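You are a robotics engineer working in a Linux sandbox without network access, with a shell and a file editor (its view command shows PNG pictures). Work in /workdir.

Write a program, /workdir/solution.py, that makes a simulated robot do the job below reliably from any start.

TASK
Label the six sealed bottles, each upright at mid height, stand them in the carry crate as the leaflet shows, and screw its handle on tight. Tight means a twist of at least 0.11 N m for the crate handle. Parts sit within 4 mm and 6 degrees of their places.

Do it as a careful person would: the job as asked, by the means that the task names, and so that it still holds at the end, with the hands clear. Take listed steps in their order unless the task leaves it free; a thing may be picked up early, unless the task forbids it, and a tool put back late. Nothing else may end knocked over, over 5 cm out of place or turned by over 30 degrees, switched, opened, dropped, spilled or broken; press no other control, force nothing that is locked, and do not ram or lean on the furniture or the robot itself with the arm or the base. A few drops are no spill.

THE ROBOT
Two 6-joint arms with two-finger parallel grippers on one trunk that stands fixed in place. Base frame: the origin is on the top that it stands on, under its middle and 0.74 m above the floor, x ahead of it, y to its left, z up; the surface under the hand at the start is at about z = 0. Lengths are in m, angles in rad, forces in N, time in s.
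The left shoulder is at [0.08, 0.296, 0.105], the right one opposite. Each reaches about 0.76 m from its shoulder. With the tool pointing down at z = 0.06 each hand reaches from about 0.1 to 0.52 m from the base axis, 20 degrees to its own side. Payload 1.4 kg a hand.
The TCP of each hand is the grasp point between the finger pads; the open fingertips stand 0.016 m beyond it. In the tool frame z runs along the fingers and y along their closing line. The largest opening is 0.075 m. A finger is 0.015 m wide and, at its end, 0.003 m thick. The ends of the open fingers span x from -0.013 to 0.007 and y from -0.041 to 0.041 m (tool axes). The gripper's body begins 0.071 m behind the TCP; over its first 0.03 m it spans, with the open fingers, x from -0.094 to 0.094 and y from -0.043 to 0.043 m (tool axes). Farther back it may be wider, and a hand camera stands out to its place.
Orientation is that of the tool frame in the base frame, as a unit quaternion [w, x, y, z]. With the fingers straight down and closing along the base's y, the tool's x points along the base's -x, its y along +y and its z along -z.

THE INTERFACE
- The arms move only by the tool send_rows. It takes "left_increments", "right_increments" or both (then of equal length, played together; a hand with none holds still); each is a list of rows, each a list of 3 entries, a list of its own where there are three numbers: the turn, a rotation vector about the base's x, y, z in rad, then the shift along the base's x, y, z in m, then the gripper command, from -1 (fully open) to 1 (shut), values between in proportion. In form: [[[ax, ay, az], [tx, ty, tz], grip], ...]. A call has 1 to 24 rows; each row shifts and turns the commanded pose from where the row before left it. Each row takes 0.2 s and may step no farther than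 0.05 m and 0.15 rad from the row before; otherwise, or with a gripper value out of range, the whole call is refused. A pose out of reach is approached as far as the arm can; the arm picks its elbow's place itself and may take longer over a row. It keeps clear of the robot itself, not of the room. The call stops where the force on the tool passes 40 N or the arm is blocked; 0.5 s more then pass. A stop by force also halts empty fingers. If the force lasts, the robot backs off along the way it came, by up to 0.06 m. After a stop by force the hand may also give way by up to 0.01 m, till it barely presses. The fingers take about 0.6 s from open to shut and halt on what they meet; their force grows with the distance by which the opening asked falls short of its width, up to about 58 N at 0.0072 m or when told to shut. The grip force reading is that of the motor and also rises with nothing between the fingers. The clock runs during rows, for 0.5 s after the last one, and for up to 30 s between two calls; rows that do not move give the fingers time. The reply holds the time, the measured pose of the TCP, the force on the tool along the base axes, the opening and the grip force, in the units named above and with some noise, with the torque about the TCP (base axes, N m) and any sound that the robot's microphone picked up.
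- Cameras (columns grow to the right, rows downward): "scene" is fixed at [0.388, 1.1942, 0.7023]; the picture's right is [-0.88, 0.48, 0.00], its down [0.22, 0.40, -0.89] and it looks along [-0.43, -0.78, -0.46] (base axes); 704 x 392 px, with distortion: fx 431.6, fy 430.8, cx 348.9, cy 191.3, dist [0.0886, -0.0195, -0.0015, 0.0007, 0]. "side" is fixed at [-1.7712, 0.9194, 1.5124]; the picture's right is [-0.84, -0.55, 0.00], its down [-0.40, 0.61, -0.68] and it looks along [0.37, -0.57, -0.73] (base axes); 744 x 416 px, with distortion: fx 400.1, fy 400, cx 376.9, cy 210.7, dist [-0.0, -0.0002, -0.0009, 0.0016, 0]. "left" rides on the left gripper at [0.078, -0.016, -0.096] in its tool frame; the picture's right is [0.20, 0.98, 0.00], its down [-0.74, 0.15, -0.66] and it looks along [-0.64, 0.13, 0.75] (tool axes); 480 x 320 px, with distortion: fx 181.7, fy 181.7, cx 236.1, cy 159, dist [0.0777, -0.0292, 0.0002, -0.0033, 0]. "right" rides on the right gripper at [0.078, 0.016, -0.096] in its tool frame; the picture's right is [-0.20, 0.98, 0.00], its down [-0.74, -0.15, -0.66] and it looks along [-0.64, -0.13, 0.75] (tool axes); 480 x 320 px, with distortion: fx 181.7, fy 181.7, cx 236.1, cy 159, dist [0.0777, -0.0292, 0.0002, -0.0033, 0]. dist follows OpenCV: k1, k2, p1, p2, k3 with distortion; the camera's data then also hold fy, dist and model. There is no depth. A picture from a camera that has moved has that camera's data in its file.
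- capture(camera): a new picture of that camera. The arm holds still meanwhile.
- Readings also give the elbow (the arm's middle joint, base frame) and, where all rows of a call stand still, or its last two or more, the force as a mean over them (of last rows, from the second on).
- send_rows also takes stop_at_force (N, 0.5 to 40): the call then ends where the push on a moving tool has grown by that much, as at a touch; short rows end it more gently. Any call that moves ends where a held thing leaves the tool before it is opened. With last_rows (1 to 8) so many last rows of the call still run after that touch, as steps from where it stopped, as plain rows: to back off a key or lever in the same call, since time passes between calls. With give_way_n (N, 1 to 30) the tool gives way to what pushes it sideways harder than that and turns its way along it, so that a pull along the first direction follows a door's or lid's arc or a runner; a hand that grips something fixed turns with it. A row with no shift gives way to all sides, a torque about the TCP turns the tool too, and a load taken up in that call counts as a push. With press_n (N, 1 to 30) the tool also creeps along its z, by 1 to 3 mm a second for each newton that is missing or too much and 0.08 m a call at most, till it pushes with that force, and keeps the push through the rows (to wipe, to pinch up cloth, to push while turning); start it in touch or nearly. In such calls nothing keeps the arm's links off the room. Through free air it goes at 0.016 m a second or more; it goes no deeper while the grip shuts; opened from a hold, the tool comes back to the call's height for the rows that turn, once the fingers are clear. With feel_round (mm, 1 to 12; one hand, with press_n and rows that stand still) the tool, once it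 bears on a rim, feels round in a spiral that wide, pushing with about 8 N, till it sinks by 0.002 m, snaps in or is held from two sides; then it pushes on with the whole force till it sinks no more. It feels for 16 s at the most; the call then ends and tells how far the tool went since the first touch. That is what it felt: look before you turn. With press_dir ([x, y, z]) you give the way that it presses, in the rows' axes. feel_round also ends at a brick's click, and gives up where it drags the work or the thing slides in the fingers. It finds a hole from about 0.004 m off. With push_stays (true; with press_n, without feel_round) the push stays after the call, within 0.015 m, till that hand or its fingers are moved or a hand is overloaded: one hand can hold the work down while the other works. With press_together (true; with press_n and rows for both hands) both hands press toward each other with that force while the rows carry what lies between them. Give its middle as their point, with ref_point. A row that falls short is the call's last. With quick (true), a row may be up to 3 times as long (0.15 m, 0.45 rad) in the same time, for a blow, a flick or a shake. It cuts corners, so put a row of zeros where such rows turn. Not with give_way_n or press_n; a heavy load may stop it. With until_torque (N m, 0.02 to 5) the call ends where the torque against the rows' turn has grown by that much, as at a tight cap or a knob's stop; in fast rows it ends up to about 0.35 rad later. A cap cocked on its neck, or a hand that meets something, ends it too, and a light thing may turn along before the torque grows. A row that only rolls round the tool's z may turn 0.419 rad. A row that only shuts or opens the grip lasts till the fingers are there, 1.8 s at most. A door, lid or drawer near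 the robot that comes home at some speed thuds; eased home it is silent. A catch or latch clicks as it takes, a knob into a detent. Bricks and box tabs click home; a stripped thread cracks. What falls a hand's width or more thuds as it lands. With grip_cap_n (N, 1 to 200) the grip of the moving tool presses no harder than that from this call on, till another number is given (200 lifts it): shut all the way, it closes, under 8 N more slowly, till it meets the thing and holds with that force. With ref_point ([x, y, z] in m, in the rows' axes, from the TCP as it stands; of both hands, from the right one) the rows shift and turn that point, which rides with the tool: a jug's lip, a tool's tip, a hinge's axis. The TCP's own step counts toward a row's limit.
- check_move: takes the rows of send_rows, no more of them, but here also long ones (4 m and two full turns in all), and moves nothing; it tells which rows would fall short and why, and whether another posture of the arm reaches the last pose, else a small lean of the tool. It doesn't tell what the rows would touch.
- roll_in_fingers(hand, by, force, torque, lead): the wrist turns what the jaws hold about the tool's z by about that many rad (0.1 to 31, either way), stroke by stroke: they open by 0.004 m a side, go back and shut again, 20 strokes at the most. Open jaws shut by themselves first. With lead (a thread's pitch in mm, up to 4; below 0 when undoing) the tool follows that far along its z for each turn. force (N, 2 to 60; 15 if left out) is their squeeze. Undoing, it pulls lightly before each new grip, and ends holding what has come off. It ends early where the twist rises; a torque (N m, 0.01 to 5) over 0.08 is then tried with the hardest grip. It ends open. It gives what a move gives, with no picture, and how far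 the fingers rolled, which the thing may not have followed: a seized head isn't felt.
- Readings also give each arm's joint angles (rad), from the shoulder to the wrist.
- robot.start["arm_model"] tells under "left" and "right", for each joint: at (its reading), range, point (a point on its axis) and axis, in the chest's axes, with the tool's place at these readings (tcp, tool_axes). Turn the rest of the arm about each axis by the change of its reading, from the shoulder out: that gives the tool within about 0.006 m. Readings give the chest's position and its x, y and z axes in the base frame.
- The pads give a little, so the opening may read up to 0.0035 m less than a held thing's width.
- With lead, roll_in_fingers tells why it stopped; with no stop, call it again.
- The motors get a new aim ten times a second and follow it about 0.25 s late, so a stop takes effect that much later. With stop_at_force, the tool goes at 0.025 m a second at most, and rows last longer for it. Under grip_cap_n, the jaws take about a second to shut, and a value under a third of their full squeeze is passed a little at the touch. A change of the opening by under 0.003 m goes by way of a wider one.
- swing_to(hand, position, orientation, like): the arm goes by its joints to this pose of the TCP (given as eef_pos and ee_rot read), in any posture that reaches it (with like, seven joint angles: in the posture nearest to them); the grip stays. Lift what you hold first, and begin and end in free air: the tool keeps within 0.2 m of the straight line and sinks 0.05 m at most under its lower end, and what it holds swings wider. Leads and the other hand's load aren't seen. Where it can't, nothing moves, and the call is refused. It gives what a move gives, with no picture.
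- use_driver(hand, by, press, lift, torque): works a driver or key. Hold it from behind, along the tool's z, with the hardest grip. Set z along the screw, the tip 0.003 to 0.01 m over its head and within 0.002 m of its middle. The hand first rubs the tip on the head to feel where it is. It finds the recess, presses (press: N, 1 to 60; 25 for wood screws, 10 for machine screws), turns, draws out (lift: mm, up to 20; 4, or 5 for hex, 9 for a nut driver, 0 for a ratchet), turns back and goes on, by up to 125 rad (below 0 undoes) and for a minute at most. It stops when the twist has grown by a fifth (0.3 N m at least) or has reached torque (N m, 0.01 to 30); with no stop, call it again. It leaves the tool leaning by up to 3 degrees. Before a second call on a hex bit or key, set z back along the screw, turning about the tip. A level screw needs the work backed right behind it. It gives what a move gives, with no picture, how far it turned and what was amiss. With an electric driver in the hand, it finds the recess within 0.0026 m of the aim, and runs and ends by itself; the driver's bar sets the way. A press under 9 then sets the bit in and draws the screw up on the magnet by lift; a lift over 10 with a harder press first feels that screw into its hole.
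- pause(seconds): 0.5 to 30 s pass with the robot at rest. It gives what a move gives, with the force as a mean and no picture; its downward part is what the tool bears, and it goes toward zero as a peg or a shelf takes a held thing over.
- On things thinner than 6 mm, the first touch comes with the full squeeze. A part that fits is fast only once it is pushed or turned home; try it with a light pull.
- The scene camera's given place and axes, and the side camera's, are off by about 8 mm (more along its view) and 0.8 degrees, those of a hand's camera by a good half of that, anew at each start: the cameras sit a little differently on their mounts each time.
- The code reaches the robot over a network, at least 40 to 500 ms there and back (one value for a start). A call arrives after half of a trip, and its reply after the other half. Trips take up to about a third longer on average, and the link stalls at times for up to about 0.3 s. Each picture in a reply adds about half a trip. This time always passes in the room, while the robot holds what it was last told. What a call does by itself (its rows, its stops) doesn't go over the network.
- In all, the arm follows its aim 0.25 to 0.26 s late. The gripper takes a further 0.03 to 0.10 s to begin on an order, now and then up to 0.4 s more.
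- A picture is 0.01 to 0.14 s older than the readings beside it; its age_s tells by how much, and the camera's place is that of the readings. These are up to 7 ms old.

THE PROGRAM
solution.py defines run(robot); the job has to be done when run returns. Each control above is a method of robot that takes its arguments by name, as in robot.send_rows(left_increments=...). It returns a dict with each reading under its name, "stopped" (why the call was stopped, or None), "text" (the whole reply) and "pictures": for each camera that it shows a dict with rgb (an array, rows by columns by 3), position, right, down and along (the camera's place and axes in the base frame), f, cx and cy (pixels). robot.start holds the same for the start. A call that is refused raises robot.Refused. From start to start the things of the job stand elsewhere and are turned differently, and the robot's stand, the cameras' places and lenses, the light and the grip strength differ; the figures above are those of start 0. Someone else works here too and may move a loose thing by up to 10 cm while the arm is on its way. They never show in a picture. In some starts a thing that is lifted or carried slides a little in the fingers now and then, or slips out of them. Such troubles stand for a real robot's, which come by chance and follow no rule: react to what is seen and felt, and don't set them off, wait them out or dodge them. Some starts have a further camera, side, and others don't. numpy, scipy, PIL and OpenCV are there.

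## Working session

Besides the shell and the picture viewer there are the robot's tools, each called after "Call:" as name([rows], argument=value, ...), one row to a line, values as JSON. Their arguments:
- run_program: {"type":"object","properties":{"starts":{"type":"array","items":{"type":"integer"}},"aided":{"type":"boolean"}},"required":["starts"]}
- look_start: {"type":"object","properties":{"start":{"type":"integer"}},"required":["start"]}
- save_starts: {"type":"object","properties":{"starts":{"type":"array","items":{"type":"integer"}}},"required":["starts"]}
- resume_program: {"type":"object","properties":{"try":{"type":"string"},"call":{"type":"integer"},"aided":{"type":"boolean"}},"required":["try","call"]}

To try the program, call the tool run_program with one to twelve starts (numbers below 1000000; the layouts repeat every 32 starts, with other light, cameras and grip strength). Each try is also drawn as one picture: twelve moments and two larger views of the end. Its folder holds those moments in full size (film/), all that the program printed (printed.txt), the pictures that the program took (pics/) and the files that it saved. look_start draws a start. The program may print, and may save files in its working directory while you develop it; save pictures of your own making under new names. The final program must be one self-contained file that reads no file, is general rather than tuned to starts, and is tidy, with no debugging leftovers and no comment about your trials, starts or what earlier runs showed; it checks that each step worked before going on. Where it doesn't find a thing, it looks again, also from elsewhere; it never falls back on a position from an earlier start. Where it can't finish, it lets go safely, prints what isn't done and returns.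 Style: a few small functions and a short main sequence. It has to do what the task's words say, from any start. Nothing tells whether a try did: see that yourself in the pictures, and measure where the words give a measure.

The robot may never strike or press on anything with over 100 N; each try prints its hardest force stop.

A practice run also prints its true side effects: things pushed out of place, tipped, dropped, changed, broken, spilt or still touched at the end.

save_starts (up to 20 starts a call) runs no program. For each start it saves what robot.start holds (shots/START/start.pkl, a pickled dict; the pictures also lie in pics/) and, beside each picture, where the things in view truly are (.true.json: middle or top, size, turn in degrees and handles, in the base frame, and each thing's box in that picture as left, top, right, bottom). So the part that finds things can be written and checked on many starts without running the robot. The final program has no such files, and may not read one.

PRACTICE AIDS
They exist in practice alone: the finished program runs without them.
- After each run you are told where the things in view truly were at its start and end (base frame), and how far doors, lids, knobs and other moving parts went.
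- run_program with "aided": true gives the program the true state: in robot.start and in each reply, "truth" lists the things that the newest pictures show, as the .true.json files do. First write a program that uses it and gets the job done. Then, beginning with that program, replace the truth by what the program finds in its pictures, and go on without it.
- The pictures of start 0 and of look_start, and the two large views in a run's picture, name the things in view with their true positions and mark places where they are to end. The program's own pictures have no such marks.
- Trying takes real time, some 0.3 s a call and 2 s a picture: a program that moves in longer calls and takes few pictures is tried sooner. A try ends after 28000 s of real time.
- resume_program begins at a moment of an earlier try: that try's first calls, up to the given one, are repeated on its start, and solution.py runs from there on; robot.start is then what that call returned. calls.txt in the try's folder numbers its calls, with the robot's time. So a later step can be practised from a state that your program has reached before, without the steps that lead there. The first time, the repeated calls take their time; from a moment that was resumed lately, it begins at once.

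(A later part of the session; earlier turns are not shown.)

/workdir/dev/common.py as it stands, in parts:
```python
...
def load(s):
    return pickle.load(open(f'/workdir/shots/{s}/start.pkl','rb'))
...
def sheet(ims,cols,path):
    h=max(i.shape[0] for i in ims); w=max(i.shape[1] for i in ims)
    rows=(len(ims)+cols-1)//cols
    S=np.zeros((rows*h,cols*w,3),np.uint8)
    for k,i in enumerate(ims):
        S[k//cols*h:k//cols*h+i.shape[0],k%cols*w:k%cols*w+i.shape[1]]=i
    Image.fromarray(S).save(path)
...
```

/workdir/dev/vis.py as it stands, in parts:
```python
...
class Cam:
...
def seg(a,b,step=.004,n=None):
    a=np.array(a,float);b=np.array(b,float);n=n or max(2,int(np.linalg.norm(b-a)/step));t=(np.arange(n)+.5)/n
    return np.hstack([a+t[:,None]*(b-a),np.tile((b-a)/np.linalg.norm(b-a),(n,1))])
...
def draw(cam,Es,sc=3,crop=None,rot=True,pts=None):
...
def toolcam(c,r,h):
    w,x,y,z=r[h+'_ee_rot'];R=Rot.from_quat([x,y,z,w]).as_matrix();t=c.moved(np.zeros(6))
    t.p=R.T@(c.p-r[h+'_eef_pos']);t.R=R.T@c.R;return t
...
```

```bash
cd /workdir/dev; cat common.py kin.py plan.py lib.py
```

```text
import pickle, json, glob, os, numpy as np, cv2
from PIL import Image
def load(s):
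    return pickle.load(open(f'/workdir/shots/{s}/start.pkl','rb'))
def truth(s):
    out={}
    th=[]
    for f in glob.glob(f'/workdir/shots/{s}/pics/*.true.json'):
        for t in json.load(open(f))['things']:
            k=(t['name'],tuple(t['centre']))
            if k not in out: out[k]=t
    return list(out.values())
def starts():
    return sorted(int(x) for x in os.listdir('/workdir/shots'))
def sheet(ims,cols,path):
    h=max(i.shape[0] for i in ims); w=max(i.shape[1] for i in ims)
    rows=(len(ims)+cols-1)//cols
    S=np.zeros((rows*h,cols*w,3),np.uint8)
    for k,i in enumerate(ims):
        S[k//cols*h:k//cols*h+i.shape[0],k%cols*w:k%cols*w+i.shape[1]]=i
    Image.fromarray(S).save(path)
def txt(im,s,p=(4,16),c=(255,255,0)):
    im=np.ascontiguousarray(im)
    cv2.putText(im,str(s),p,0,0.5,(0,0,0),3);cv2.putText(im,str(s),p,0,0.5,c,1)
    return im
import numpy as np
from scipy.spatial.transform import Rotation as Rot
np.set_printoptions(precision=4,suppress=True,linewidth=170)
LO=np.array([-2.583,-1.536,0.035,-1.536,0.035,-2.059]);HI=np.array([3.019,2.059,3.054,1.536,3.107,2.059])
def rx(a): c,s=np.cos(a),np.sin(a);return np.array([[1,0,0],[0,c,-s],[0,s,c]])
def ry(a): c,s=np.cos(a),np.sin(a);return np.array([[c,0,s],[0,1,0],[-s,0,c]])
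def rz(a): c,s=np.cos(a),np.sin(a);return np.array([[c,-s,0],[s,c,0],[0,0,1]])
SG={'left':1,'right':-1}
def R0(h): s=SG[h];return np.array([[1,0,0],[0,0,-s],[0,s,0.]])
def fk(h,q,pts=False):
    s=SG[h]
    R=rz(-s*q[0]);p=np.array([.06,.3*s,.105])+R@[.02,0,0];P=[p]
    R=R@ry(q[1]);p=p+R@[0,0,.264];P.append(p)
    R=R@ry(q[2]);p=p+R@[-.06,0,.245];P.append(p)
    R=R@ry(q[3]);p=p+R@[0,0,.074];P.append(p)
    R=R@rx(-s*q[4])@ry(q[5])@R0(h);p=p+R@[.044,0,.1663]
    return (p,R,P) if pts else (p,R)
def ik(h,p,R):
    s=SG[h]
    W=np.asarray(p)-R@[.044,0,.1663]-[.06,.3*s,.105]
    az=np.arctan2(W[1],W[0])
    M=rz(-az)@R@R0(h).T
    q5=np.arccos(np.clip(M[1,1],-1,1))
    a=np.arctan2(-s*M[0,1],-s*M[2,1])
    q6=np.arctan2(-s*M[1,0],s*M[1,2])
    x=np.hypot(W[0],W[1])-.02-.074*np.sin(a);z=W[2]-.074*np.cos(a)
    L1,L2=.264,np.hypot(.06,.245)
    c=(x*x+z*z-L1*L1-L2*L2)/(2*L1*L2)
    if abs(c)>1: return None
    e=np.arccos(c)
    q2=np.arctan2(x,z)-np.arctan2(L2*np.sin(e),L1+L2*c)
    q3=e+np.arctan2(.06,.245)
    q4=(a-q2-q3+np.pi)%(2*np.pi)-np.pi
    return np.array([-s*az,q2,q3,q4,q5,q6])
def margin(h,p,R):
    q=ik(h,p,R)
    return -9 if q is None else min(np.min(q-LO),np.min(HI-q),q[2]-.35)
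DOWN=np.diag([-1.,1,-1])
def ori(yaw=0,pitch=0,roll=0):
    return rz(np.radians(yaw))@ry(-np.radians(pitch))@DOWN@rz(np.radians(roll))
if __name__=='__main__':
    from common import *
    for s in [0,1,9]:
        st=load(s)
        for h in SG:
            q=np.delete(st[h+'_joint angles'],2);p,R=fk(h,q)
            print(p,st[h+'_eef_pos'],q,ik(h,p,R))
    print('max z for pitch (rows) vs radius from the arm base (cols)')
    rs=np.arange(.1,.72,.05);print('   ',rs)
    for pit in [-30,-20,-10,0,10,20,30,45,60,75,90]:
        o=[]
        for r in rs:
            zs=[z for z in np.arange(0,.5,.005) if margin('left',[.06+r,.3,z],ori(0,pit))>0.03]
            o.append('%.2f-%.2f'%(min(zs),max(zs)) if zs else '    -    ')
        print('%3d'%pit,' '.join(o))
def az(h,p): return np.degrees(np.arctan2(p[1]-.3*SG[h],p[0]-.06))
def rad(h,p,pitch=0,roll=0,dyaw=0): return np.array(p,float),ori(az(h,p)+dyaw,pitch,roll)
from kin import *
def axis_rot(a,i):
    c,s=np.cos(a),np.sin(a);R=np.zeros(np.shape(a)+(3,3));j,k=(i+1)%3,(i+2)%3
    R[...,i,i]=1;R[...,j,j]=R[...,k,k]=c;R[...,k,j]=s;R[...,j,k]=-s;return R
def frames(h,Q):
    s=SG[h];Q=np.asarray(Q,float)
    R=axis_rot(-s*Q[...,0],2);p=np.array([.06,.3*s,.105])+R@[.02,0,0];out=[]
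    for k,l in((1,[0,0,.264]),(2,[-.06,0,.245]),(3,[0,0,.074])):
        R=R@axis_rot(Q[...,k],1);out.append((p,R));p=p+R@l
    R=R@axis_rot(-s*Q[...,4],0)@axis_rot(Q[...,5],1)@R0(h)
    return out+[(p+R@[.044,0,.1663],R)]
LINKS=[np.array([[0,0,z,.042] for z in(.06,.12,.18,.25)]),np.array([[0,0,0,.045]]+[[-.06,0,z,.034] for z in(.02,.07,.12,.17,.22)]),np.array([[0,0,0,.04],[-.055,0,.074,.04],[0,0,.074,.037]])]
def hand(h,gap):
    S=[[-.044,0,z,.033] for z in(-.1,-.135)]+[[x,y,-.078,.017] for x in(-.08,-.055,-.03,-.005) for y in(-.032,0,.032)]
    S+=[[.086,-.017*SG[h],-.104,.018]]+[[x,-.012*SG[h],-.115,.011] for x in(0,.02,.04,.06)]
    for s in(1,-1):
        for x,z,r in[(.004,.014,.002),(-.006,.012,.002),(.003,.004,.003),(-.011,.002,.003),(.002,-.009,.004),(-.019,-.009,.004),(0,-.024,.007),(-.03,-.024,.006),(-.002,-.04,.01),(-.025,-.04,.01),(-.048,-.042,.008),(-.004,-.056,.013),(-.035,-.058,.013),(-.075,-.06,.012)]:
            S.append([x,s*(gap/2+r),z,r])
    return np.array(S)
def spheres(h,Q,gap,load=None):
    T=hand(h,gap) if load is None else np.vstack([hand(h,gap),load])
    P=[p[...,None,:]+L[:,:3]@np.swapaxes(R,-1,-2) for (p,R),L in zip(frames(h,Q),LINKS+[T])]
    return np.concatenate(P,-2),np.concatenate([L[:,3] for L in LINKS+[T]])
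NARM=sum(len(L) for L in LINKS)
def cyl(x,y,r,top): return ('c',np.array([x,y]),r,top)
def box(x,y,yaw,a,b,top): return ('b',np.array([x,y]),rz(yaw)[:2,:2],np.array([a,b]),top)
def bottle_obs(x,y): return [cyl(x,y,.025,.128),cyl(x,y,.017,.158)]
def dist(P,obs):
    d=P[...,2].copy()
    for o in obs:
        v=P[...,:2]-o[1]
        if o[0]=='c': a=np.hypot(v[...,0],v[...,1])-o[2]
        else:
            w=abs(v@o[2])-o[3];a=np.hypot(np.maximum(w[...,0],0),np.maximum(w[...,1],0))+np.minimum(w.max(-1),0)
        b=P[...,2]-o[-1];d=np.minimum(d,np.hypot(np.maximum(a,0),np.maximum(b,0))+np.minimum(np.maximum(a,b),0))
    return d
def clearance(h,Q,gap,obs,load=None):
    P,r=spheres(h,Q,gap,load);d=(dist(P,obs)-r).min(-1)
    T=P[...,NARM:,:];own=dist(T,[cyl(.06,.3*SG[h],.055,.15)])-r[NARM:]
    up=np.linalg.norm(T[...,None,:]-P[...,None,:4,:],axis=-1)-r[NARM:,None]-.036
    return np.minimum(d,np.minimum(own.min(-1),up.min((-1,-2))))
def line(a,b,step=.03): return np.linspace(a,b,int(abs(b-a).max()/step)+2)
def route(h,q0,q1,gap,obs,load=None,want=.02,seed=0):
    rng=np.random.default_rng(seed);c0,c1=clearance(h,np.array([q0,q1]),gap,obs,load)
    def free(a,b):
        Q=line(a,b);need=np.minimum(want,np.minimum(c0-.001+.04*abs(Q-q0).max(1),c1-.001+.04*abs(Q-q1).max(1)))
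        return (clearance(h,Q,gap,obs,load)>=need).all()
    if free(q0,q1): return [q0,q1]
    trees=[[(q0,None)],[(q1,None)]]
    for it in range(1500):
        T,U=trees[it%2],trees[1-it%2]
        base=T[rng.integers(len(T))][0] if it%3 else q0+(q1-q0)*rng.random()
        q=np.clip(base+rng.normal(size=6)*[.15,.25,.25,.3,.25,.25]+[0,-.1,-.1,-.1,0,0],LO+.05,HI-.05)
        i=min(range(len(T)),key=lambda k:abs(T[k][0]-q).sum())
        if not free(T[i][0],q): continue
        T.append((q,i));j=min(range(len(U)),key=lambda k:abs(U[k][0]-q).sum())
        if free(q,U[j][0]):
            def back(T,k): return [] if k is None else back(T,T[k][1])+[T[k][0]]
            W=back(T,len(T)-1)+back(U,j)[::-1];W=W if it%2==0 else W[::-1];out=[W[0]];k=0
            while k<len(W)-1:
                k=next(m for m in range(len(W)-1,k,-1) if m==k+1 or free(W[k],W[m]));out.append(W[k])
            return out
def truth_obs(T,skip=()):
    O=[cyl(0,0,.055,.9)]
    for t in T:
        x,y,z=t['centre'];n=t['name'];yaw=np.radians(t['yaw'])
        if any(np.hypot(x-a,y-b)<.02 for a,b in skip): continue
        if n=='sealed bottle' and t['tilt']<10: O+=bottle_obs(x,y)
        elif n=='crate handle': O+=[cyl(x,y,.03,t['foot_top_z'][1])]
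        else: O.append(box(x,y,yaw,t['size'][0]/2,t['size'][1]/2,t['foot_top_z'][1]))
        if n=='carry crate': O+=[box(x+.16+k*.04,y,0,.03,.2,.05+k*.05) for k in range(5)]
    return O
from kin import *
import time
def quat2R(q):
    w,x,y,z=q
    return Rot.from_quat([x,y,z,w]).as_matrix()
class Bot:
    def __init__(s,robot):
        s.robot=robot;s.r=dict(robot.start);s.g={h:(-1 if s.r[h+'_finger_gap']>.07 else 1 if s.r[h+'_gripper_force']>2 else 1-2*s.r[h+'_finger_gap']/.075) for h in SG}
        s.cmd={h:s.pose(h) for h in SG};s.log=[];s.moves=[];s.quiet=False
    def pose(s,h): return np.array(s.r[h+'_eef_pos']),quat2R(s.r[h+'_ee_rot'])
    def q(s,h): return np.delete(s.r[h+'_joint angles'],2)
    def upd(s,r,h):
        s.r.update(r)
        extra=[l for l in r['text'].split('\n') if not l.startswith(('left_','right_','chest','clock','left joints','right joints'))]
        p,R=s.pose(h);pc,Rc=s.cmd[h]
        s.moves.append((h,ik(h,pc,Rc),s.q(h),r['stopped']))
        if not s.quiet or extra or r['stopped']: print('  t%.1f'%r['clock'],p,'e',((p-pc)*1000).round(1),np.degrees(Rot.from_matrix(R@Rc.T).as_rotvec()).round(1),'F',r[h+'_ft_force'],'M',r[h+'_moment'],'gap',r[h+'_finger_gap'],r[h+'_gripper_force'],r['stopped'] or '',extra or '')
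    def path(s,h,poses,g=None,**kw):
        if g is not None: s.g[h]=g
        for k in range(0,len(poses),24):
            p0,R0=s.cmd[h];rows=[]
            for p,R in poses[k:k+24]:
                rows.append([Rot.from_matrix(R@R0.T).as_rotvec().tolist(),(np.array(p)-p0).tolist(),s.g[h]]);p0,R0=np.array(p),R
            r=s.robot.send_rows(**{h+'_increments':rows},**kw);s.cmd[h]=(p0,R0);s.upd(r,h)
            if r['stopped']: s.cmd[h]=s.pose(h);break
        return r
    def grip(s,h,g,n=1,**kw): return s.path(h,[s.cmd[h]]*n,g,**kw)
    def go(s,h,p,R,g=None,step=.04,turn=.13,**kw):
        p0,R0=s.cmd[h]
        d=np.array(p)-p0; rv=Rot.from_matrix(R@R0.T).as_rotvec()
        n=int(max(np.linalg.norm(d)/step,np.linalg.norm(rv)/turn))+1
        P=[(p0+d*k/n,Rot.from_rotvec(rv*k/n).as_matrix()@R0) for k in range(1,n+1)]
        m=min(margin(h,*x) for x in P)
        if m<0: print('MARGIN',m)
        return s.path(h,P,g,**kw)
    def goj(s,h,p,R,g=None,**kw):
        q0=ik(h,*s.cmd[h]);q1=ik(h,p,R)
        if margin(h,p,R)<0: print('MARGIN',margin(h,p,R))
        for n in range(1,100):
            P=[fk(h,q0+(q1-q0)*k/n) for k in range(n+1)]
            if all(np.linalg.norm(a[0]-b[0])<.045 and Rot.from_matrix(a[1]@b[1].T).magnitude()<.14 for a,b in zip(P,P[1:])): break
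        return s.path(h,P[1:],g,**kw)
    def fine(s,h,p,R,tol=.001,n=5,gain=.8,**kw):
        for k in range(n):
            pm,Rm=s.pose(h);e=np.array(p)-pm;w=Rot.from_matrix(R@Rm.T).as_rotvec()
            if np.linalg.norm(e)<tol and np.linalg.norm(w)<.012: break
            pc,Rc=s.cmd[h];s.go(h,pc+gain*e,Rot.from_rotvec(w*gain).as_matrix()@Rc,**kw)
    def cap(s,h):
        r=s.robot.capture(camera=h);s.truth=r.get('truth')
        s.log.append(dict(cam=h,r={k:v for k,v in s.r.items() if k not in('pictures','text')},pic=r['pictures'][h],truth=s.truth,cmd=dict(s.cmd),move=len(s.moves)))
        return r['pictures'][h]
    def save(s):
        import pickle;pickle.dump(s.log,open('log.pkl','wb'));pickle.dump(s.moves,open('moves.pkl','wb'))
from plan import *
def travel(b,h,p,R,obs,load=None,g=None,gap=None,**kw):
    q0=ik(h,*b.cmd[h]);q1=ik(h,p,R);gap=gap or b.r[h+'_finger_gap']
    W=route(h,q0,q1,gap,obs,load);P=[]
    for a,c in zip(W,W[1:]):
        for n in range(1,100):
            Q=[fk(h,q) for q in np.linspace(a,c,n+1)]
            if all(np.linalg.norm(u[0]-v[0])<.04 and Rot.from_matrix(u[1]@v[1].T).magnitude()<.13 for u,v in zip(Q,Q[1:])): break
        P+=Q[1:]
    return b.path(h,P,g,**kw)
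DA=np.array([12,28,-30,22,18,16])*.001
def settle(b,h,p,R,tol=.001,n=3,amp=1.,**kw):
    qt=ik(h,p,R);bias=getattr(b,'bias',np.zeros(6))
    for k in range(n):
        q0=ik(h,*b.cmd[h]);q1=qt-bias;p1,R1=fk(h,q1);p0,R0=b.cmd[h]
        m=int(max(np.linalg.norm(p1-p0)/.015,Rot.from_matrix(R1@R0.T).magnitude()/.06))+1
        Q=list(np.linspace(q0,q1,m+1)[1:])+[q1+amp*DA*(1-i/10)*(-1)**i for i in range(11)]
        r=b.path(h,[fk(h,q) for q in Q],**kw)
        if r['stopped']: return
        e=ik(h,*b.pose(h))-qt;b.bias=bias=bias+e
        if np.linalg.norm(b.pose(h)[0]-p)<tol and abs(e).max()<.008: break
```

```bash
cd /workdir/dev; cat vis.py geom.py fit009.py view.py survey028.py
```

```text
from common import *
from kin import *
from scipy.ndimage import map_coordinates
def rv(v): return Rot.from_rotvec(v).as_matrix()
class Cam:
    def __init__(s,d,rgb=None):
        s.d=d;s.p=np.array(d['position'],float)
        U,_,V=np.linalg.svd(np.array([d['right'],d['down'],d['along']],float).T);s.R=U@V
        s.K=np.array([[d['f'],0,d['cx']],[0,d.get('fy',d['f']),d['cy']],[0,0,1]]);s.dist=np.array(d.get('dist',[0]*5),float)
        s.rgb=d['rgb'] if rgb is None else rgb
    def moved(s,x):
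        c=Cam.__new__(Cam);c.__dict__=dict(s.__dict__);c.p=s.p+x[:3];c.R=rv(x[3:6])@s.R;return c
    def proj(s,P):
        Q=(np.asarray(P,float)-s.p)@s.R;z=np.maximum(Q[...,2],1e-3);x=Q[...,0]/z;y=Q[...,1]/z
        k1,k2,p1,p2,k3=s.dist;r2=x*x+y*y;rr=np.minimum(r2,3.2);g=1+rr*(k1+rr*(k2+rr*k3))
        return np.stack([s.K[0,0]*(x*g+2*p1*x*y+p2*(rr+2*np.minimum(x*x,3.2)))+s.K[0,2],s.K[1,1]*(y*g+p1*(rr+2*np.minimum(y*y,3.2))+2*p2*x*y)+s.K[1,2]],-1)
    def ray(s,uv):
        uv=np.asarray(uv,float);n=cv2.undistortPointsIter(uv.reshape(-1,1,2),s.K,s.dist,None,None,(3,30,1e-6)).reshape(uv.shape)
        d=np.concatenate([n,np.ones(n.shape[:-1]+(1,))],-1)@s.R.T
        return d/np.linalg.norm(d,axis=-1,keepdims=True)
    def onz(s,uv,z):
        d=s.ray(uv);return s.p+d*((z-s.p[2])/d[...,2:3])
def rundir(run): return glob.glob(f'/workdir/runs/{run}_*')[0]
def pic(run,name):
    f=f'{rundir(run)}/pics/{name}'
    return Cam(json.load(open(f+'.json')),np.array(Image.open(f+'.png').convert('RGB')))
def seg(a,b,step=.004,n=None):
    a=np.array(a,float);b=np.array(b,float);n=n or max(2,int(np.linalg.norm(b-a)/step));t=(np.arange(n)+.5)/n
    return np.hstack([a+t[:,None]*(b-a),np.tile((b-a)/np.linalg.norm(b-a),(n,1))])
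def poly(P,step=.004): return np.vstack([seg(P[i],P[(i+1)%len(P)],step) for i in range(len(P))])
def rect(a,b,z,c=(0,0)): return poly([[c[0]-a,c[1]-b,z],[c[0]+a,c[1]-b,z],[c[0]+a,c[1]+b,z],[c[0]-a,c[1]+b,z]])
def place(E,x,y,yaw,z=0): R=rz(yaw);return np.hstack([E[:,:3]@R.T+[x,y,z],E[:,3:]@R.T])
def label_edges():
    a=np.linspace(-.78,.78,9);c=.0185;zc=.021
    arc=np.c_[.0252*np.sin(a),0*a,zc+.0252*np.cos(a),np.cos(a),0*a,-np.sin(a)]
    return np.vstack([arc+[0,-.02,0,0,0,0],seg([c,-.02,.038],[c,.02,.038]),arc*[1,1,1,-1,-1,-1]+[0,.02,0,0,0,0],seg([-c,.02,.038],[-c,-.02,.038])])
def rack_edges():
    return np.vstack([place(label_edges(),x,y,0) for x in(-.033,.033) for y in(-.055,0,.055)])
def find(cam,F,E,rng,signed=True,mask=None,thr=4):
    u=cam.proj(E[:,:3]);t=cam.proj(E[:,:3]+1e-4*E[:,3:])-u;t/=np.linalg.norm(t,axis=1,keepdims=True)+1e-12
    n=np.c_[-t[:,1],t[:,0]];s=np.arange(-rng-1,rng+1.01,.5)
    q=u[:,None]+s[None,:,None]*n[:,None]
    v=sum(map_coordinates(F,[q[...,1]+k*t[:,1:2],q[...,0]+k*t[:,0:1]],order=1,mode='nearest') for k in(-1,0,1))/3
    g=v[:,:-2]-v[:,2:];g=g if signed else abs(g);s=s[1:-1]
    k=np.clip(np.argmax(g*(1-.3*(s/rng)**2),1),1,len(s)-2);i=np.arange(len(k))
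    a,b,c=g[i,k-1],g[i,k],g[i,k+1];o=s[k]+.5*np.clip((a-c)/(2*(a-2*b+c)-1e-9),-1,1)
    e=u+o[:,None]*n;H,W=F.shape
    ok=(b>thr)&(b>=a)&(b>=c)&(u[:,0]>2)&(u[:,0]<W-3)&(u[:,1]>2)&(u[:,1]<H-3)&((E[:,:3]-cam.p)@cam.R[:,2]>.01)
    if mask is not None: ok&=~mask[np.clip(e[:,1].round().astype(int),0,H-1),np.clip(e[:,0].round().astype(int),0,W-1)]
    return e,n,ok
def draw(cam,Es,sc=3,crop=None,rot=True,pts=None):
    im=cv2.resize(cam.rgb,None,fx=sc,fy=sc,interpolation=cv2.INTER_CUBIC)
    for E in Es:
        for u in cam.proj(E[:,:3])[(E[:,:3]-cam.p)@cam.R[:,2]>.01]:
            if abs(u).max()<2000: cv2.circle(im,tuple((((u+.5)*sc-.5)*8).round().astype(int).tolist()),8,(255,0,255),-1,16,3)
    if pts is not None:
        for u in pts: cv2.circle(im,tuple((((u+.5)*sc-.5)*8).round().astype(int).tolist()),8,(0,255,0),-1,16,3)
    if rot: im=im[::-1,::-1]
    if crop: im=im[int(crop[1]*sc):int(crop[3]*sc),int(crop[0]*sc):int(crop[2]*sc)]
    return np.ascontiguousarray(im)
def gray(c): return cv2.GaussianBlur(c.rgb.astype(np.float32).mean(2),(0,0),.6)
def align(x0,setup,sig,ranges=(10,7,5,3,2,2),soft=1.):
    """setup(x)->list of (cam,F,E,signed,mask)"""
    x=np.array(x0,float);sig=np.array(sig,float)
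    for rng in ranges:
        S=setup(x);M=[find(c,F,E,rng,sg,m) for c,F,E,sg,m in S]
        def res(x): return np.concatenate([((c.proj(E[:,:3])-e)*n).sum(1)[ok] for (c,F,E,sg,m),(e,n,ok) in zip(setup(x),M)])
        r=res(x);J=np.array([(res(x+np.eye(len(x))[i]*1e-5)-r)/1e-5 for i in range(len(x))]).T
        d=np.zeros(len(x))
        for it in range(6):
            rr=r+J@d;w=1/(1+(rr/max(soft*.4,rng*.2*soft))**2)
            Hh=(J.T*w)@J+np.diag(1/sig**2);d=-np.linalg.solve(Hh,(J.T*w)@r+(x-x0)/sig**2)
        x=x+d
    rr=r+J@d
    return x,dict(n=len(rr),inl=int((abs(rr)<.7).sum()),med=np.median(abs(rr)),sd=np.sqrt(np.diag(np.linalg.inv(Hh)))*.5,M=M)
def logs(run): return pickle.load(open(rundir(run)+'/log.pkl','rb'))
def grid(im,x0,y0,sc,step=10):
    im=im.copy()
    for x in range((x0+step-1)//step*step,int(x0+im.shape[1]//sc),step):
        u=int((x-x0+.5)*sc);cv2.line(im,(u,0),(u,8),(0,255,255),1);cv2.putText(im,str(x),(u-12,20),0,.35,(0,255,255),1)
        for y in range((y0+step-1)//step*step,int(y0+im.shape[0]//sc),step):
            v=int((y-y0+.5)*sc);cv2.circle(im,(u,v),1,(0,255,255),-1)
    for y in range((y0+step-1)//step*step,int(y0+im.shape[0]//sc),step):
        v=int((y-y0+.5)*sc);cv2.putText(im,str(y),(0,v+4),0,.35,(0,255,255),1)
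    return im
def zoom(c,box,sc,Es=(),gamma=1.,step=10):
    im=draw(c,Es,sc,box,rot=False)
    if gamma!=1: im=(255*(im/255.)**gamma).astype(np.uint8)
    return grid(im,box[0],box[1],sc,step)
def toolcam(c,r,h):
    w,x,y,z=r[h+'_ee_rot'];R=Rot.from_quat([x,y,z,w]).as_matrix();t=c.moved(np.zeros(6))
    t.p=R.T@(c.p-r[h+'_eef_pos']);t.R=R.T@c.R;return t
def fitrack(c,E):
    F=cv2.GaussianBlur(c.rgb[...,2].astype(np.float32),(0,0),.6)
    x,i=align(np.zeros(6),lambda x:[(c.moved(x),F,E,True,None)],[.008]*3+[.04]*3,(12,10,7,5,3,2,2))
    return c.moved(x),x,i
def tri(obs):
    A=np.zeros((3,3));b=np.zeros(3)
    for c,u in obs:
        d=c.ray(u);M=np.eye(3)-np.outer(d,d);A+=M;b+=M@c.p
    P=np.linalg.solve(A,b);return P,[np.round(np.linalg.norm(c.proj(P)-u),1) for c,u in obs]
from vis import *
def boxedges(lo,hi,n=(14,10,4),bottom=True):
    E=[]
    for ax in range(3):
        o=[a for a in range(3) if a!=ax]
        for u in(lo,hi):
            for v in(lo,hi):
                a=np.zeros(3);a[o[0]]=u[o[0]];a[o[1]]=v[o[1]];b=a.copy();a[ax]=lo[ax];b[ax]=hi[ax]
                if n[ax] and (bottom or ax==2 or a[2]==hi[2]): E.append(seg(a,b,n=n[ax]))
    return np.vstack(E)
def hidden(P,eye,boxes):
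    d=eye-P;d=np.where(abs(d)<1e-9,1e-9,d);out=np.zeros(len(P),bool)
    for lo,hi in boxes:
        a=(np.array(lo)+2e-4-P)/d;b=(np.array(hi)-2e-4-P)/d
        t0=np.minimum(a,b).max(1);t1=np.maximum(a,b).min(1);out|=(t1>np.maximum(t0,0))
    return out
def findc(cam,F,E,rng,mask=None,thr=5):
    u=cam.proj(E[:,:3]);t=cam.proj(E[:,:3]+1e-4*E[:,3:])-u;t/=np.linalg.norm(t,axis=1,keepdims=True)+1e-12
    n=np.c_[-t[:,1],t[:,0]];s=np.arange(-rng-1,rng+1.01,.5)
    q=(u[:,None]+s[None,:,None]*n[:,None])
    v=sum(cv2.remap(F,(q+k*t[:,None]).astype(np.float32),None,cv2.INTER_LINEAR,borderMode=cv2.BORDER_REPLICATE) for k in(-1,0,1))/3
    g=np.linalg.norm(v[:,:-2]-v[:,2:],axis=2);s=s[1:-1]
    k=np.clip(np.argmax(g*(1-.5*(s/rng)**2),1),1,len(s)-2);i=np.arange(len(k))
    a,b,c=g[i,k-1],g[i,k],g[i,k+1];o=s[k]+.5*np.clip((a-c)/(2*(a-2*b+c)-1e-9),-1,1)
    e=u+o[:,None]*n;H,W=F.shape[:2]
    ok=(b>thr)&(b>=a)&(b>=c)&(u[:,0]>2)&(u[:,0]<W-3)&(u[:,1]>2)&(u[:,1]<H-3)&((E[:,:3]-cam.p)@cam.R[:,2]>.01)
    if mask is not None: ok&=~mask[np.clip(e[:,1].round().astype(int),0,H-1),np.clip(e[:,0].round().astype(int),0,W-1)]
    return e,n,ok
def ring(r,z,n=24,c=(0,0)):
    a=np.arange(n)*2*np.pi/n;return np.c_[c[0]+r*np.cos(a),c[1]+r*np.sin(a),z+0*a,-np.sin(a),np.cos(a),0*a]
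def sides(eye,r,z0,z1,n=5,r1=None):
    a=np.arctan2(eye[1],eye[0]);d=np.hypot(eye[0],eye[1]);r1=r1 or r;E=[]
    for s in(1,-1):
        b=a+s*np.arccos(min(r/d,1));u=np.array([np.cos(b),np.sin(b)]);E.append(seg([*(r*u),z0],[*(r1*u),z1],n=n))
    return np.vstack(E)
def facing(E,eye): return ((eye[:2]-E[:,:2])*E[:,:2]).sum(1)>0
def crate(p,eye):
    a,b,h,ra,rb,rw,bw,bh,dx,dt,dh,sr,sh,fl=p
    B=[([-a,-b,0],[a,-b+.002,h]),([-a,b-.002,0],[a,b,h]),([-a,-b,0],[-a+.002,b,h]),([a-.002,-b,0],[a,b,h]),([-a,-bw,0],[a,bw,bh]),([dx-dt,-b,0],[dx+dt,b,dh]),([-dx-dt,-b,0],[-dx+dt,b,dh]),([-a,-b,0],[a,b,fl])]
    def rc(a,b,z): return boxedges([-a,-b,0],[a,b,z],(20,16,0),False)
    E=np.vstack([rc(a,b,0),boxedges([-a,-b,0],[a,b,h-.004],(0,0,6)),rc(ra,rb,h),rc(ra-rw,rb-rw,h)]+[seg([-.08,s*bw,z],[.08,s*bw,z],n=20) for s in(1,-1) for z in(bh,fl)]+[seg([s*dx+t*dt,u*.012,dh],[s*dx+t*dt,u*.06,dh],n=8) for s in(1,-1) for t in(1,-1) for u in(1,-1)]+[ring(sr,sh,8),sides(eye,sr,bh+.002,bh+.008,3)])
    return E,~hidden(E[:,:3],eye,B)
def rack(p,eye):
    a,b,h,ry_,rw,rl,rh=p
    B=[([-a,-b,0],[a,b,h])]+[([s*ry_-rw,-rl,0],[s*ry_+rw,rl,rh]) for s in(1,-1)]+[([x-.017,y-.02,.038],[x+.017,y+.02,.0445]) for x in(-.033,.033) for y in(-.055,0,.055)]
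    E=np.vstack([boxedges(*B[0],(14,20,0)),boxedges(*B[1],(2,30,6),False),boxedges(*B[2],(2,30,6),False)])
    n=len(E);E=np.vstack([E,rack_edges()]);ok=~hidden(E[:,:3],eye,B);ok[n:]=True
    return E,ok
def cradle(p,eye):
    a,b,h,x1,x2,t,w,vh,v0,vw,s0,s1,sw,sh=p
    B=[([-a,-b,0],[a,b,h]),([s0,-sw,0],[s1,sw,sh])]
    E=[boxedges(*B[0],(20,10,0)),boxedges(*B[1],(2,8,4),False)]
    for x in(x1,x2):
        for s in(1,-1):
            for u in(x-t,x+t): E+=[seg([u,0,v0],[u,s*vw,vh],n=6),seg([u,s*w,h],[u,s*w,vh],n=3)]
            E+=[seg([x-t,s*w,vh],[x+t,s*w,vh],n=2)]
            for k in range(1,6): B.append(([x-t,min(s*vw*k/5,s*w),0],[x+t,max(s*vw*k/5,s*w),v0+(vh-v0)*k/5-.0005]))
    E=np.vstack(E);return E,~hidden(E[:,:3],eye,B)
def handle(p,eye):
    r0,h0,r1,h1,sr,a,b,z0,z1=p
    R=[ring(r0,0),ring(r0,h0),ring(r1,h1),sides(eye,r1,h0+.003,h1-.002),sides(eye,sr,h1+.005,z0-.01,16),boxedges([-a,-b,z0],[a,b,z1],(8,2,2))]
    E=np.vstack(R);ok=~hidden(E[:,:3],eye,[([-a,-b,z0],[a,b,z1]),([-r1*.8,-r1*.8,0],[r1*.8,r1*.8,h1])]);ok[:24]&=facing(R[0],eye)
    return E,ok
def gmask(c):
    g=cv2.GaussianBlur(c.rgb,(0,0),1).astype(int);m=np.zeros(g.shape[:2],np.uint8)
    for P in c.gpoly: cv2.fillPoly(m,[np.array(P,np.int32)],1)
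    return cv2.dilate(m,np.ones((7,7)))>0
GL=[[(191,119),(172,141),(99,195),(83,214),(110,270),(100,320),(370,320),(397,264),(365,214),(314,163),(295,137),(286,155),(282,235),(255,236),(245,257),(168,251),(182,190),(194,130)]]
if __name__=='__main__':
    C=pickle.load(open('../tmp/C.pkl','rb'))
    for n in['015','019','022']:
        c=pic('006',n+'_left');c0=pic('006','017_left');c1=C['017']
        dR=c0.R.T@c1.R;dp=c0.R.T@(c1.p-c0.p);c.p=c.p+c.R@dp;c.R=c.R@dR;C[n]=c
    names=list(C);cams=[C[n] for n in names]
    for n,c in C.items():
        c.gpoly=GL if n!='r' else [[(288,127),(285,190),(295,260),(200,245),(186,160),(178,146),(150,190),(100,240),(70,320),(420,320),(410,220),(320,170)]];c.mask=gmask(c);c.F=cv2.GaussianBlur(c.rgb.astype(np.float32),(0,0),.6)
    O=[(crate,[.377,.058,np.radians(-92)],[.085,.064,.04,.0865,.0655,.004,.009,.036,.028,.001,.037,.003,.048,.003]),
       (rack,[.219,-.139,np.radians(-173)],[.055,.09,.008,.033,.004,.085,.045]),
       (cradle,[.203,.045,np.radians(-90)],[.075,.035,.008,-.05,.04,.006,.033,.028,.01,.028,-.075,-.067,.022,.036]),
       (handle,[.394,-.15,np.radians(-59)],[.026,.008,.015,.035,.006,.029,.008,.15,.166])]
    if os.path.exists('../tmp/O.pkl'): O=[(f,a,b) for (f,_,_),(a,b) in zip(O,pickle.load(open('../tmp/O.pkl','rb')))]
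    x0=np.concatenate([np.zeros(6*len(cams))]+[np.r_[a,b] for f,a,b in O]);sig=np.concatenate([[.004]*3+[.02]*3]*len(cams)+[[.0003,.0003,.005]+[.003]*len(b) for f,a,b in O])
    def setup(x):
        out=[]
        for i,c in enumerate(cams):
            c=c.moved(x[6*i:6*i+6]);k=6*len(cams);Es=[];Vs=[]
            for f,a,b in O:
                q=x[k:k+3];p=x[k+3:k+3+len(b)];k+=3+len(b)
                E,v=f(p,rz(-q[2])@(c.p-[q[0],q[1],0]));Es.append(place(E,*q));Vs.append(v)
            out.append((c,np.vstack(Es),np.concatenate(Vs)))
        return out
    x=x0.copy()
    for rng in(5,4,3,2.5,2,1.5,1.5):
        S=setup(x);M=[]
        for c,E,v in S:
            e,n,ok=findc(c,c.F,E,rng,c.mask);M.append((e,n,ok&v))
        res=lambda x:np.concatenate([((c.proj(E[:,:3])-e)*n).sum(1)[ok] for (c,E,v),(e,n,ok) in zip(setup(x),M)])
        r=res(x);J=np.array([(res(x+np.eye(len(x))[i]*1e-5)-r)/1e-5 for i in range(len(x))]).T;d=0*x
        for it in range(8):
            rr=r+J@d;w=1/(1+(rr/max(.4,rng*.2))**2);d=-np.linalg.solve((J.T*w)@J+np.diag(1/sig**2),(J.T*w)@r+(x-x0)/sig**2)
        x=x+d;print(rng,len(r),np.median(abs(rr)))
    k=6*len(cams);sv=[]
    for f,a,b in O:
        print(f.__name__,x[k:k+2],np.degrees(x[k+2]),(x[k+3:k+3+len(b)]*1000).round(1));sv.append((a,x[k+3:k+3+len(b)]));k+=3+len(b)
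    pickle.dump(sv,open('../tmp/O_new.pkl','wb'))
    S=dict(zip(names,setup(x)));pickle.dump({n:S[n][0] for n in S},open('../tmp/C2.pkl','wb'))
    sheet([draw(S[n][0],[S[n][1][S[n][2]]],3,b) for n,b in [('017',(130,110,400,300)),('029',(0,100,320,290)),('022',(20,60,340,320)),('r',(120,110,400,320))]],2,'../tmp/v.png')
from geom import *
import sys
from lib import quat2R
OP=[b for a,b in pickle.load(open('../tmp/O_new.pkl','rb'))]
def grip_mask(L):
    m=np.median([l['pic']['rgb'].max(2) for l in L],0)
    s=np.std([cv2.GaussianBlur(l['pic']['rgb'].astype(np.float32),(0,0),1)[...,2] for l in L],0)
    k=(m<95).astype(np.uint8);k=cv2.morphologyEx(k,cv2.MORPH_CLOSE,np.ones((9,9)))
    return cv2.dilate(k,np.ones((7,7)))>0
def solve(res,x,x0,sig,scale,its=6):
    r=res(x);J=np.array([(res(x+np.eye(len(x))[i]*1e-5)-r)/1e-5 for i in range(len(x))]).T;d=0*x
    for it in range(its):
        rr=r+J@d;w=1/(1+(rr/scale)**2);H=(J.T*w)@J+np.diag(1/sig**2);d=-np.linalg.solve(H,(J.T*w)@r+(x-x0)/sig**2)
    return x+d,rr,H
if __name__=='__main__':
  for run in sys.argv[1:]:
    L=pickle.load(open(f'/workdir/runs/{run}/log.pkl','rb'));T=list({(t['name'],tuple(t['centre'])):t for l in L for t in l['truth']}.values())
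    cr=[t for t in T if t['name']=='carry crate'][0];lb=[t for t in T if t['name']=='sticky label'];hd=[t for t in T if t['name']=='crate handle'][0]
    assert len(lb)==6
    poses=np.array([[*cr['centre'][:2],np.radians(cr['yaw'])],[*np.mean([t['centre'][:2] for t in lb],0),np.radians(lb[0]['yaw'])],[*hd['centre'][:2],np.radians(hd['yaw'])]])
    fs=[(crate,OP[0]),(rack,OP[1]),(handle,OP[3])]
    mask=grip_mask(L);C=[]
    for l in L:
        c=Cam(l['pic']);c.F=cv2.GaussianBlur(c.rgb.astype(np.float32),(0,0),.6);c.Rt=quat2R(l['r']['left_ee_rot']);c.E=[]
        for (f,p),q in zip(fs,poses):
            E,v=f(p,rz(-q[2])@(c.p-[q[0],q[1],0]));c.E.append(E[v])
        C.append(c)
    def cam(c,x): return c.moved(np.r_[c.Rt@x[:3],c.Rt@x[3:6]])
    def edges(c,P): return np.vstack([place(E,*q) for E,q in zip(c.E,P)])
    for c in C: c.W=edges(c,poses)
    best=None
    for init in [(0,0,0,0,0,0),(0,0,0,0,.05,0),(0,0,0,0,-.05,0)]:
        x=np.array(init,float)
        for rng in(14,12,10,8,6,5,4,4,3):
            M=[findc(cam(c,x),c.F,c.W,rng,mask,8) for c in C]
            x,rr,H=solve(lambda x:np.concatenate([((cam(c,x).proj(c.W[ok,:3])-e[ok])*n[ok]).sum(1) for c,(e,n,ok) in zip(C,M)]),x,0*x,np.array([.01]*3+[.05]*3),rng*.3)
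        sc=(abs(rr)<1).sum();print(run,sc,len(rr),x[:3]*1000,np.degrees(x[3:]))
        if best is None or sc>best[0]: best=(sc,x)
    x0=best[1];out=[]
    sig=np.array([.003]*3+[.015]*3)
    for c,l in zip(C,L):
        bb=None
        for init in [0]+[s*.015*np.eye(6)[k] for k in(3,4,5) for s in(1,-1)]:
            x=x0+init
            for rng in(6,4,3,2,1.5):
                e,n,ok=findc(cam(c,x),c.F,c.W,rng,mask,6)
                x,rr,H=solve(lambda x:((cam(c,x).proj(c.W[ok,:3])-e[ok])*n[ok]).sum(1),x,x0,sig*3,max(.4,rng*.2))
            sc=(abs(rr)<.5).sum()
            if bb is None or sc>bb[0]: bb=(sc,x,rr,H)
        sc,x,rr,H=bb;c2=cam(c,x);sd=np.sqrt(np.diag(np.linalg.inv(H)))
        q=np.delete(l['r']['left_joint angles'],2)
        print(q.round(2),sc,len(rr),(x[:3]*1000).round(1),np.degrees(x[3:]).round(2),(sd[:3]*1000).max().round(1))
        out.append(dict(q=q,p=c2.p,R=c2.R,H=H,x=x,n=sc,p0=c.p,R0=c.R,Rt=c.Rt,pt=np.array(l['r']['left_eef_pos']),move=l['move']))
    pickle.dump(out,open(f'../tmp/{run}_fit.pkl','wb'))
import sys
from common import *
# usage: view.py run glob cols scale rot180
run,pat,cols,sc=sys.argv[1],sys.argv[2],int(sys.argv[3]),float(sys.argv[4])
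rot=len(sys.argv)>5 and sys.argv[5]=='r'
d=glob.glob(f'/workdir/runs/{run}_*')[0]
fs=[]
for p in pat.split(','): fs+=sorted(glob.glob(f'{d}/{p}.png'))
ims=[]
for f in fs:
    im=np.array(Image.open(f).convert('RGB'))
    if rot: im=im[::-1,::-1]
    im=cv2.resize(im,None,fx=sc,fy=sc,interpolation=cv2.INTER_CUBIC if sc>1 else cv2.INTER_AREA)
    ims.append(txt(im,os.path.basename(f)[:-4]))
sheet(ims,cols,'/workdir/tmp/v.png');print(len(ims))
import sys; sys.path.insert(0,'/workdir/dev')
from lib import *
L='left'
def polar(h,az,r,z,pitch,roll=0): a=np.radians(az);return np.array([.06+r*np.cos(a),.3*SG[h]+r*np.sin(a),z]),ori(az,pitch,roll)
VIEWS=[(-15,.33,.28,35,0),(-45,.3,.27,30,-25),(-70,.26,.26,25,0),(-70,.21,.235,20,90),(-35,.21,.235,20,90),(0,.21,.235,20,90),(35,.21,.235,20,90),(70,.21,.235,20,90),(95,.21,.235,20,60),(70,.26,.26,25,0),(40,.3,.27,30,25),(12,.26,.26,25,-20),(-25,.2,.235,22,0)]
def run(robot):
    b=Bot(robot);b.quiet=True
    for h in SG:
        p,R=b.cmd[h];T=rz(np.radians(az(h,p)));b.path(h,[(p+[0,0,(.24-p[2])*t],T@ry(-np.radians(32)*t)@T.T@R) for t in np.linspace(0,1,7)[1:]])
    b.goj('right',*polar('right',-40,.26,.26,28))
    for v in VIEWS:
        b.goj(L,*polar(L,*v));b.cap(L)
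    b.save()
```

View /workdir/tmp/v.png

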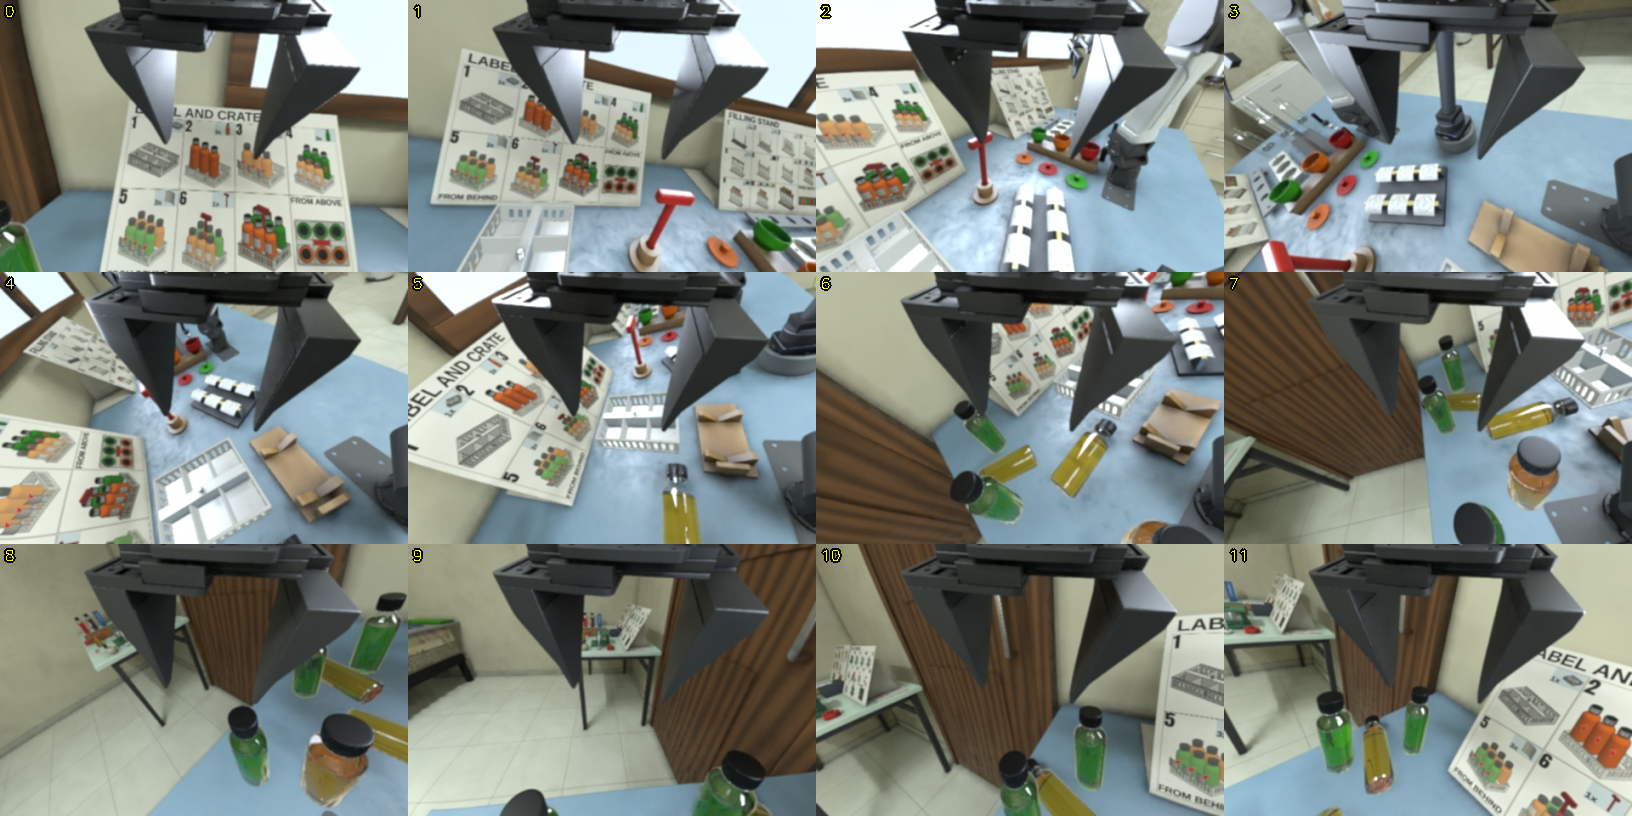

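```bash
cd /workdir/dev; python -c "
from vis import *
L=pickle.load(open('../runs/030_start63/log.pkl','rb'))
print(L[0].keys(), L[0]['pic'].keys(), L[0]['r'].keys())
print({k:v for k,v in L[0]['pic'].items() if k!='rgb'})
T={(t['name'],tuple(t['centre'])):t for l in L for t in l['truth']}
for t in T.values(): print(t)
" | cut -c1-420
```

```text
dict_keys(['cam', 'r', 'pic', 'truth', 'cmd', 'move']) dict_keys(['position', 'right', 'down', 'along', 'f', 'cx', 'cy', 'fy', 'dist', 'model', 'age_s', 'rgb']) dict_keys(['stopped', 'clock', 'left_eef_pos', 'left_ee_rot', 'left_ft_force', 'left_moment', 'left_finger_gap', 'left_gripper_force', 'left_joint angles', 'left_elbow', 'right_eef_pos', 'right_ee_rot', 'right_ft_force', 'right_moment', 'right_finger_gap', 'r
{'position': array([0.2627, 0.2287, 0.3108]), 'right': array([ 0.0864,  0.9885, -0.1237]), 'down': array([0.2719, 0.0961, 0.9576]), 'along': array([ 0.9584, -0.1163, -0.2604]), 'f': 181.7, 'cx': 236.1, 'cy': 159.0, 'fy': 181.7, 'dist': array([ 0.0777, -0.0292,  0.0002, -0.0033,  0.    ]), 'model': 'radial', 'age_s': 0.033}
{'name': 'carry crate', 'centre': [0.312, 0.175, 0.031], 'size': [0.17, 0.128, 0.062], 'yaw': 0.0, 'tilt': 0, 'foot_top_z': [0.0, 0.062]}
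{'name': 'sealed bottle', 'centre': [0.111, 0.415, 0.079], 'size': [0.05, 0.05, 0.157], 'yaw': -2.0, 'tilt': 0, 'foot_top_z': [0.0, 0.157]}
{'name': 'sticky label', 'centre': [0.124, 0.006, 0.042], 'size': [0.037, 0.04, 0.008], 'yaw': -153.0, 'tilt': 0, 'foot_top_z': [0.038, 0.046]}
{'name': 'sealed bottle', 'centre': [0.23, 0.352, 0.025], 'size': [0.05, 0.05, 0.157], 'yaw': 2.0, 'tilt': 90, 'foot_top_z': [-0.01, 0.06]}
{'name': 'sticky label', 'centre': [0.149, -0.042, 0.042], 'size': [0.037, 0.04, 0.008], 'yaw': -153.0, 'tilt': 0, 'foot_top_z': [0.038, 0.046]}
{'name': 'sealed bottle', 'centre': [0.336, 0.487, 0.025], 'size': [0.05, 0.05, 0.157], 'yaw': -22.0, 'tilt': 90, 'foot_top_z': [-0.006, 0.056]}
{'name': 'sticky label', 'centre': [0.175, -0.091, 0.042], 'size': [0.037, 0.04, 0.008], 'yaw': -153.0, 'tilt': 0, 'foot_top_z': [0.038, 0.046]}
{'name': 'sealed bottle', 'centre': [0.065, 0.491, 0.079], 'size': [0.05, 0.05, 0.157], 'yaw': 143.0, 'tilt': 0, 'foot_top_z': [0.0, 0.157]}
{'name': 'sticky label', 'centre': [0.183, 0.037, 0.042], 'size': [0.037, 0.04, 0.008], 'yaw': -153.0, 'tilt': 0, 'foot_top_z': [0.038, 0.046]}
{'name': 'sealed bottle', 'centre': [0.279, 0.513, 0.079], 'size': [0.05, 0.05, 0.157], 'yaw': 21.0, 'tilt': 0, 'foot_top_z': [0.0, 0.157]}
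{'name': 'sticky label', 'centre': [0.208, -0.012, 0.042], 'size': [0.037, 0.04, 0.008], 'yaw': -153.0, 'tilt': 0, 'foot_top_z': [0.038, 0.046]}
{'name': 'sealed bottle', 'centre': [0.408, 0.454, 0.079], 'size': [0.05, 0.05, 0.157], 'yaw': -154.0, 'tilt': 0, 'foot_top_z': [0.0, 0.157]}
{'name': 'sticky label', 'centre': [0.233, -0.061, 0.042], 'size': [0.037, 0.04, 0.008], 'yaw': -153.0, 'tilt': 0, 'foot_top_z': [0.038, 0.046]}
{'name': 'crate handle', 'centre': [0.329, -0.03, 0.088], 'size': [0.058, 0.016, 0.156], 'yaw': -91.0, 'tilt': 0, 'foot_top_z': [0.01, 0.166]}
{'name': 'leaflet', 'centre': [0.528, 0.156, 0.133], 'size': [0.42, 0.193, 0.265], 'yaw': -89.0, 'tilt': 0, 'foot_top_z': [0.0, 0.265]}
{'name': 'stand base', 'centre': [0.218, -0.515, 0.111], 'size': [0.3, 0.09, 0.221], 'yaw': -90.0, 'tilt': 0, 'foot_top_z': [0.0, 0.221]}
{'name': 'drip tray', 'centre': [0.328, -0.515, 0.011], 'size': [0.226, 0.059, 0.022], 'yaw': -90.0, 'tilt': 0, 'foot_top_z': [0.0, 0.022]}
{'name': 'label rack', 'centre': [0.179, -0.027, 0.023], 'size': [0.17, 0.12, 0.045], 'yaw': -63.0, 'tilt': 0, 'foot_top_z': [0.0, 0.045]}
{'name': 'bottle cradle', 'centre': [0.153, 0.195, 0.018], 'size': [0.15, 0.072, 0.036], 'yaw': -90.0, 'tilt': 0, 'foot_top_z': [0.0, 0.036]}
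```

```bash
cd /workdir/dev; cat > sv.py <<'E'
from vis import *
def surveys():
    out={}
    for d in sorted(glob.glob('/workdir/runs/02[89]_*')+glob.glob('/workdir/runs/030_*')):
        out[int(d.split('start')[1])]=d
    return out
SV=surveys()
def slog(s): return pickle.load(open(SV[s]+'/log.pkl','rb'))
def struth(L): return list({(t['name'],tuple(t['centre'])):t for l in L for t in l['truth']}.values())
E
python -c "
from sv import *
ims=[]
for s in [32,45,52,63]:
    L=slog(s);m=np.median([l['pic']['rgb'] for l in L],0).astype(np.uint8)
    c=toolcam(Cam(L[0]['pic'],m),L[0]['r'],'left');print(c.p,c.R.T.round(4).tolist(),L[0]['pic']['f'],L[0]['pic']['cx'],L[0]['pic']['dist'],L[0]['r']['left_finger_gap'])
    E=[]
    for sg in(1,-1):
        g=.0375
        f=lambda x,y,z:[x,sg*(g+y),z]
        E+=[seg(f(.007,.003,.015),f(.007,.0075,-.0106)),seg(f(.007,.0075,-.0106),f(.007,.025,-.0526)),seg(f(-.0088,0,.012),f(-.0249,0,-.01)),seg(f(-.0249,0,-.01),f(-.0395,0,-.03)),seg(f(.007,0,.015),f(.007,0,-.05))]
    ims.append(draw(c,E,2.2,(40,0,440,220)))
sheet(ims,2,'../tmp/v.png')
"
```

```text
[ 0.0773 -0.0169 -0.097 ] [[0.1978, 0.9802, -0.0001], [-0.7364, 0.1486, -0.66], [-0.647, 0.1306, 0.7512]] 181.7 236.1 [ 0.0777 -0.0292  0.0002 -0.0033  0.    ] 0.0749
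[ 0.0786 -0.0162 -0.0974] [[0.2022, 0.9794, 0.0014], [-0.7388, 0.1534, -0.6563], [-0.6429, 0.1317, 0.7545]] 181.7 236.1 [ 0.0777 -0.0292  0.0002 -0.0033  0.    ] 0.075
[ 0.0786 -0.0167 -0.0977] [[0.2026, 0.9793, 0.0016], [-0.7392, 0.154, -0.6556], [-0.6423, 0.1317, 0.7551]] 181.7 236.1 [ 0.0777 -0.0292  0.0002 -0.0033  0.    ] 0.0748
[ 0.0774 -0.016  -0.0967] [[0.201, 0.9796, -0.0011], [-0.7397, 0.151, -0.6558], [-0.6422, 0.1326, 0.755]] 181.7 236.1 [ 0.0777 -0.0292  0.0002 -0.0033  0.    ] 0.075
```

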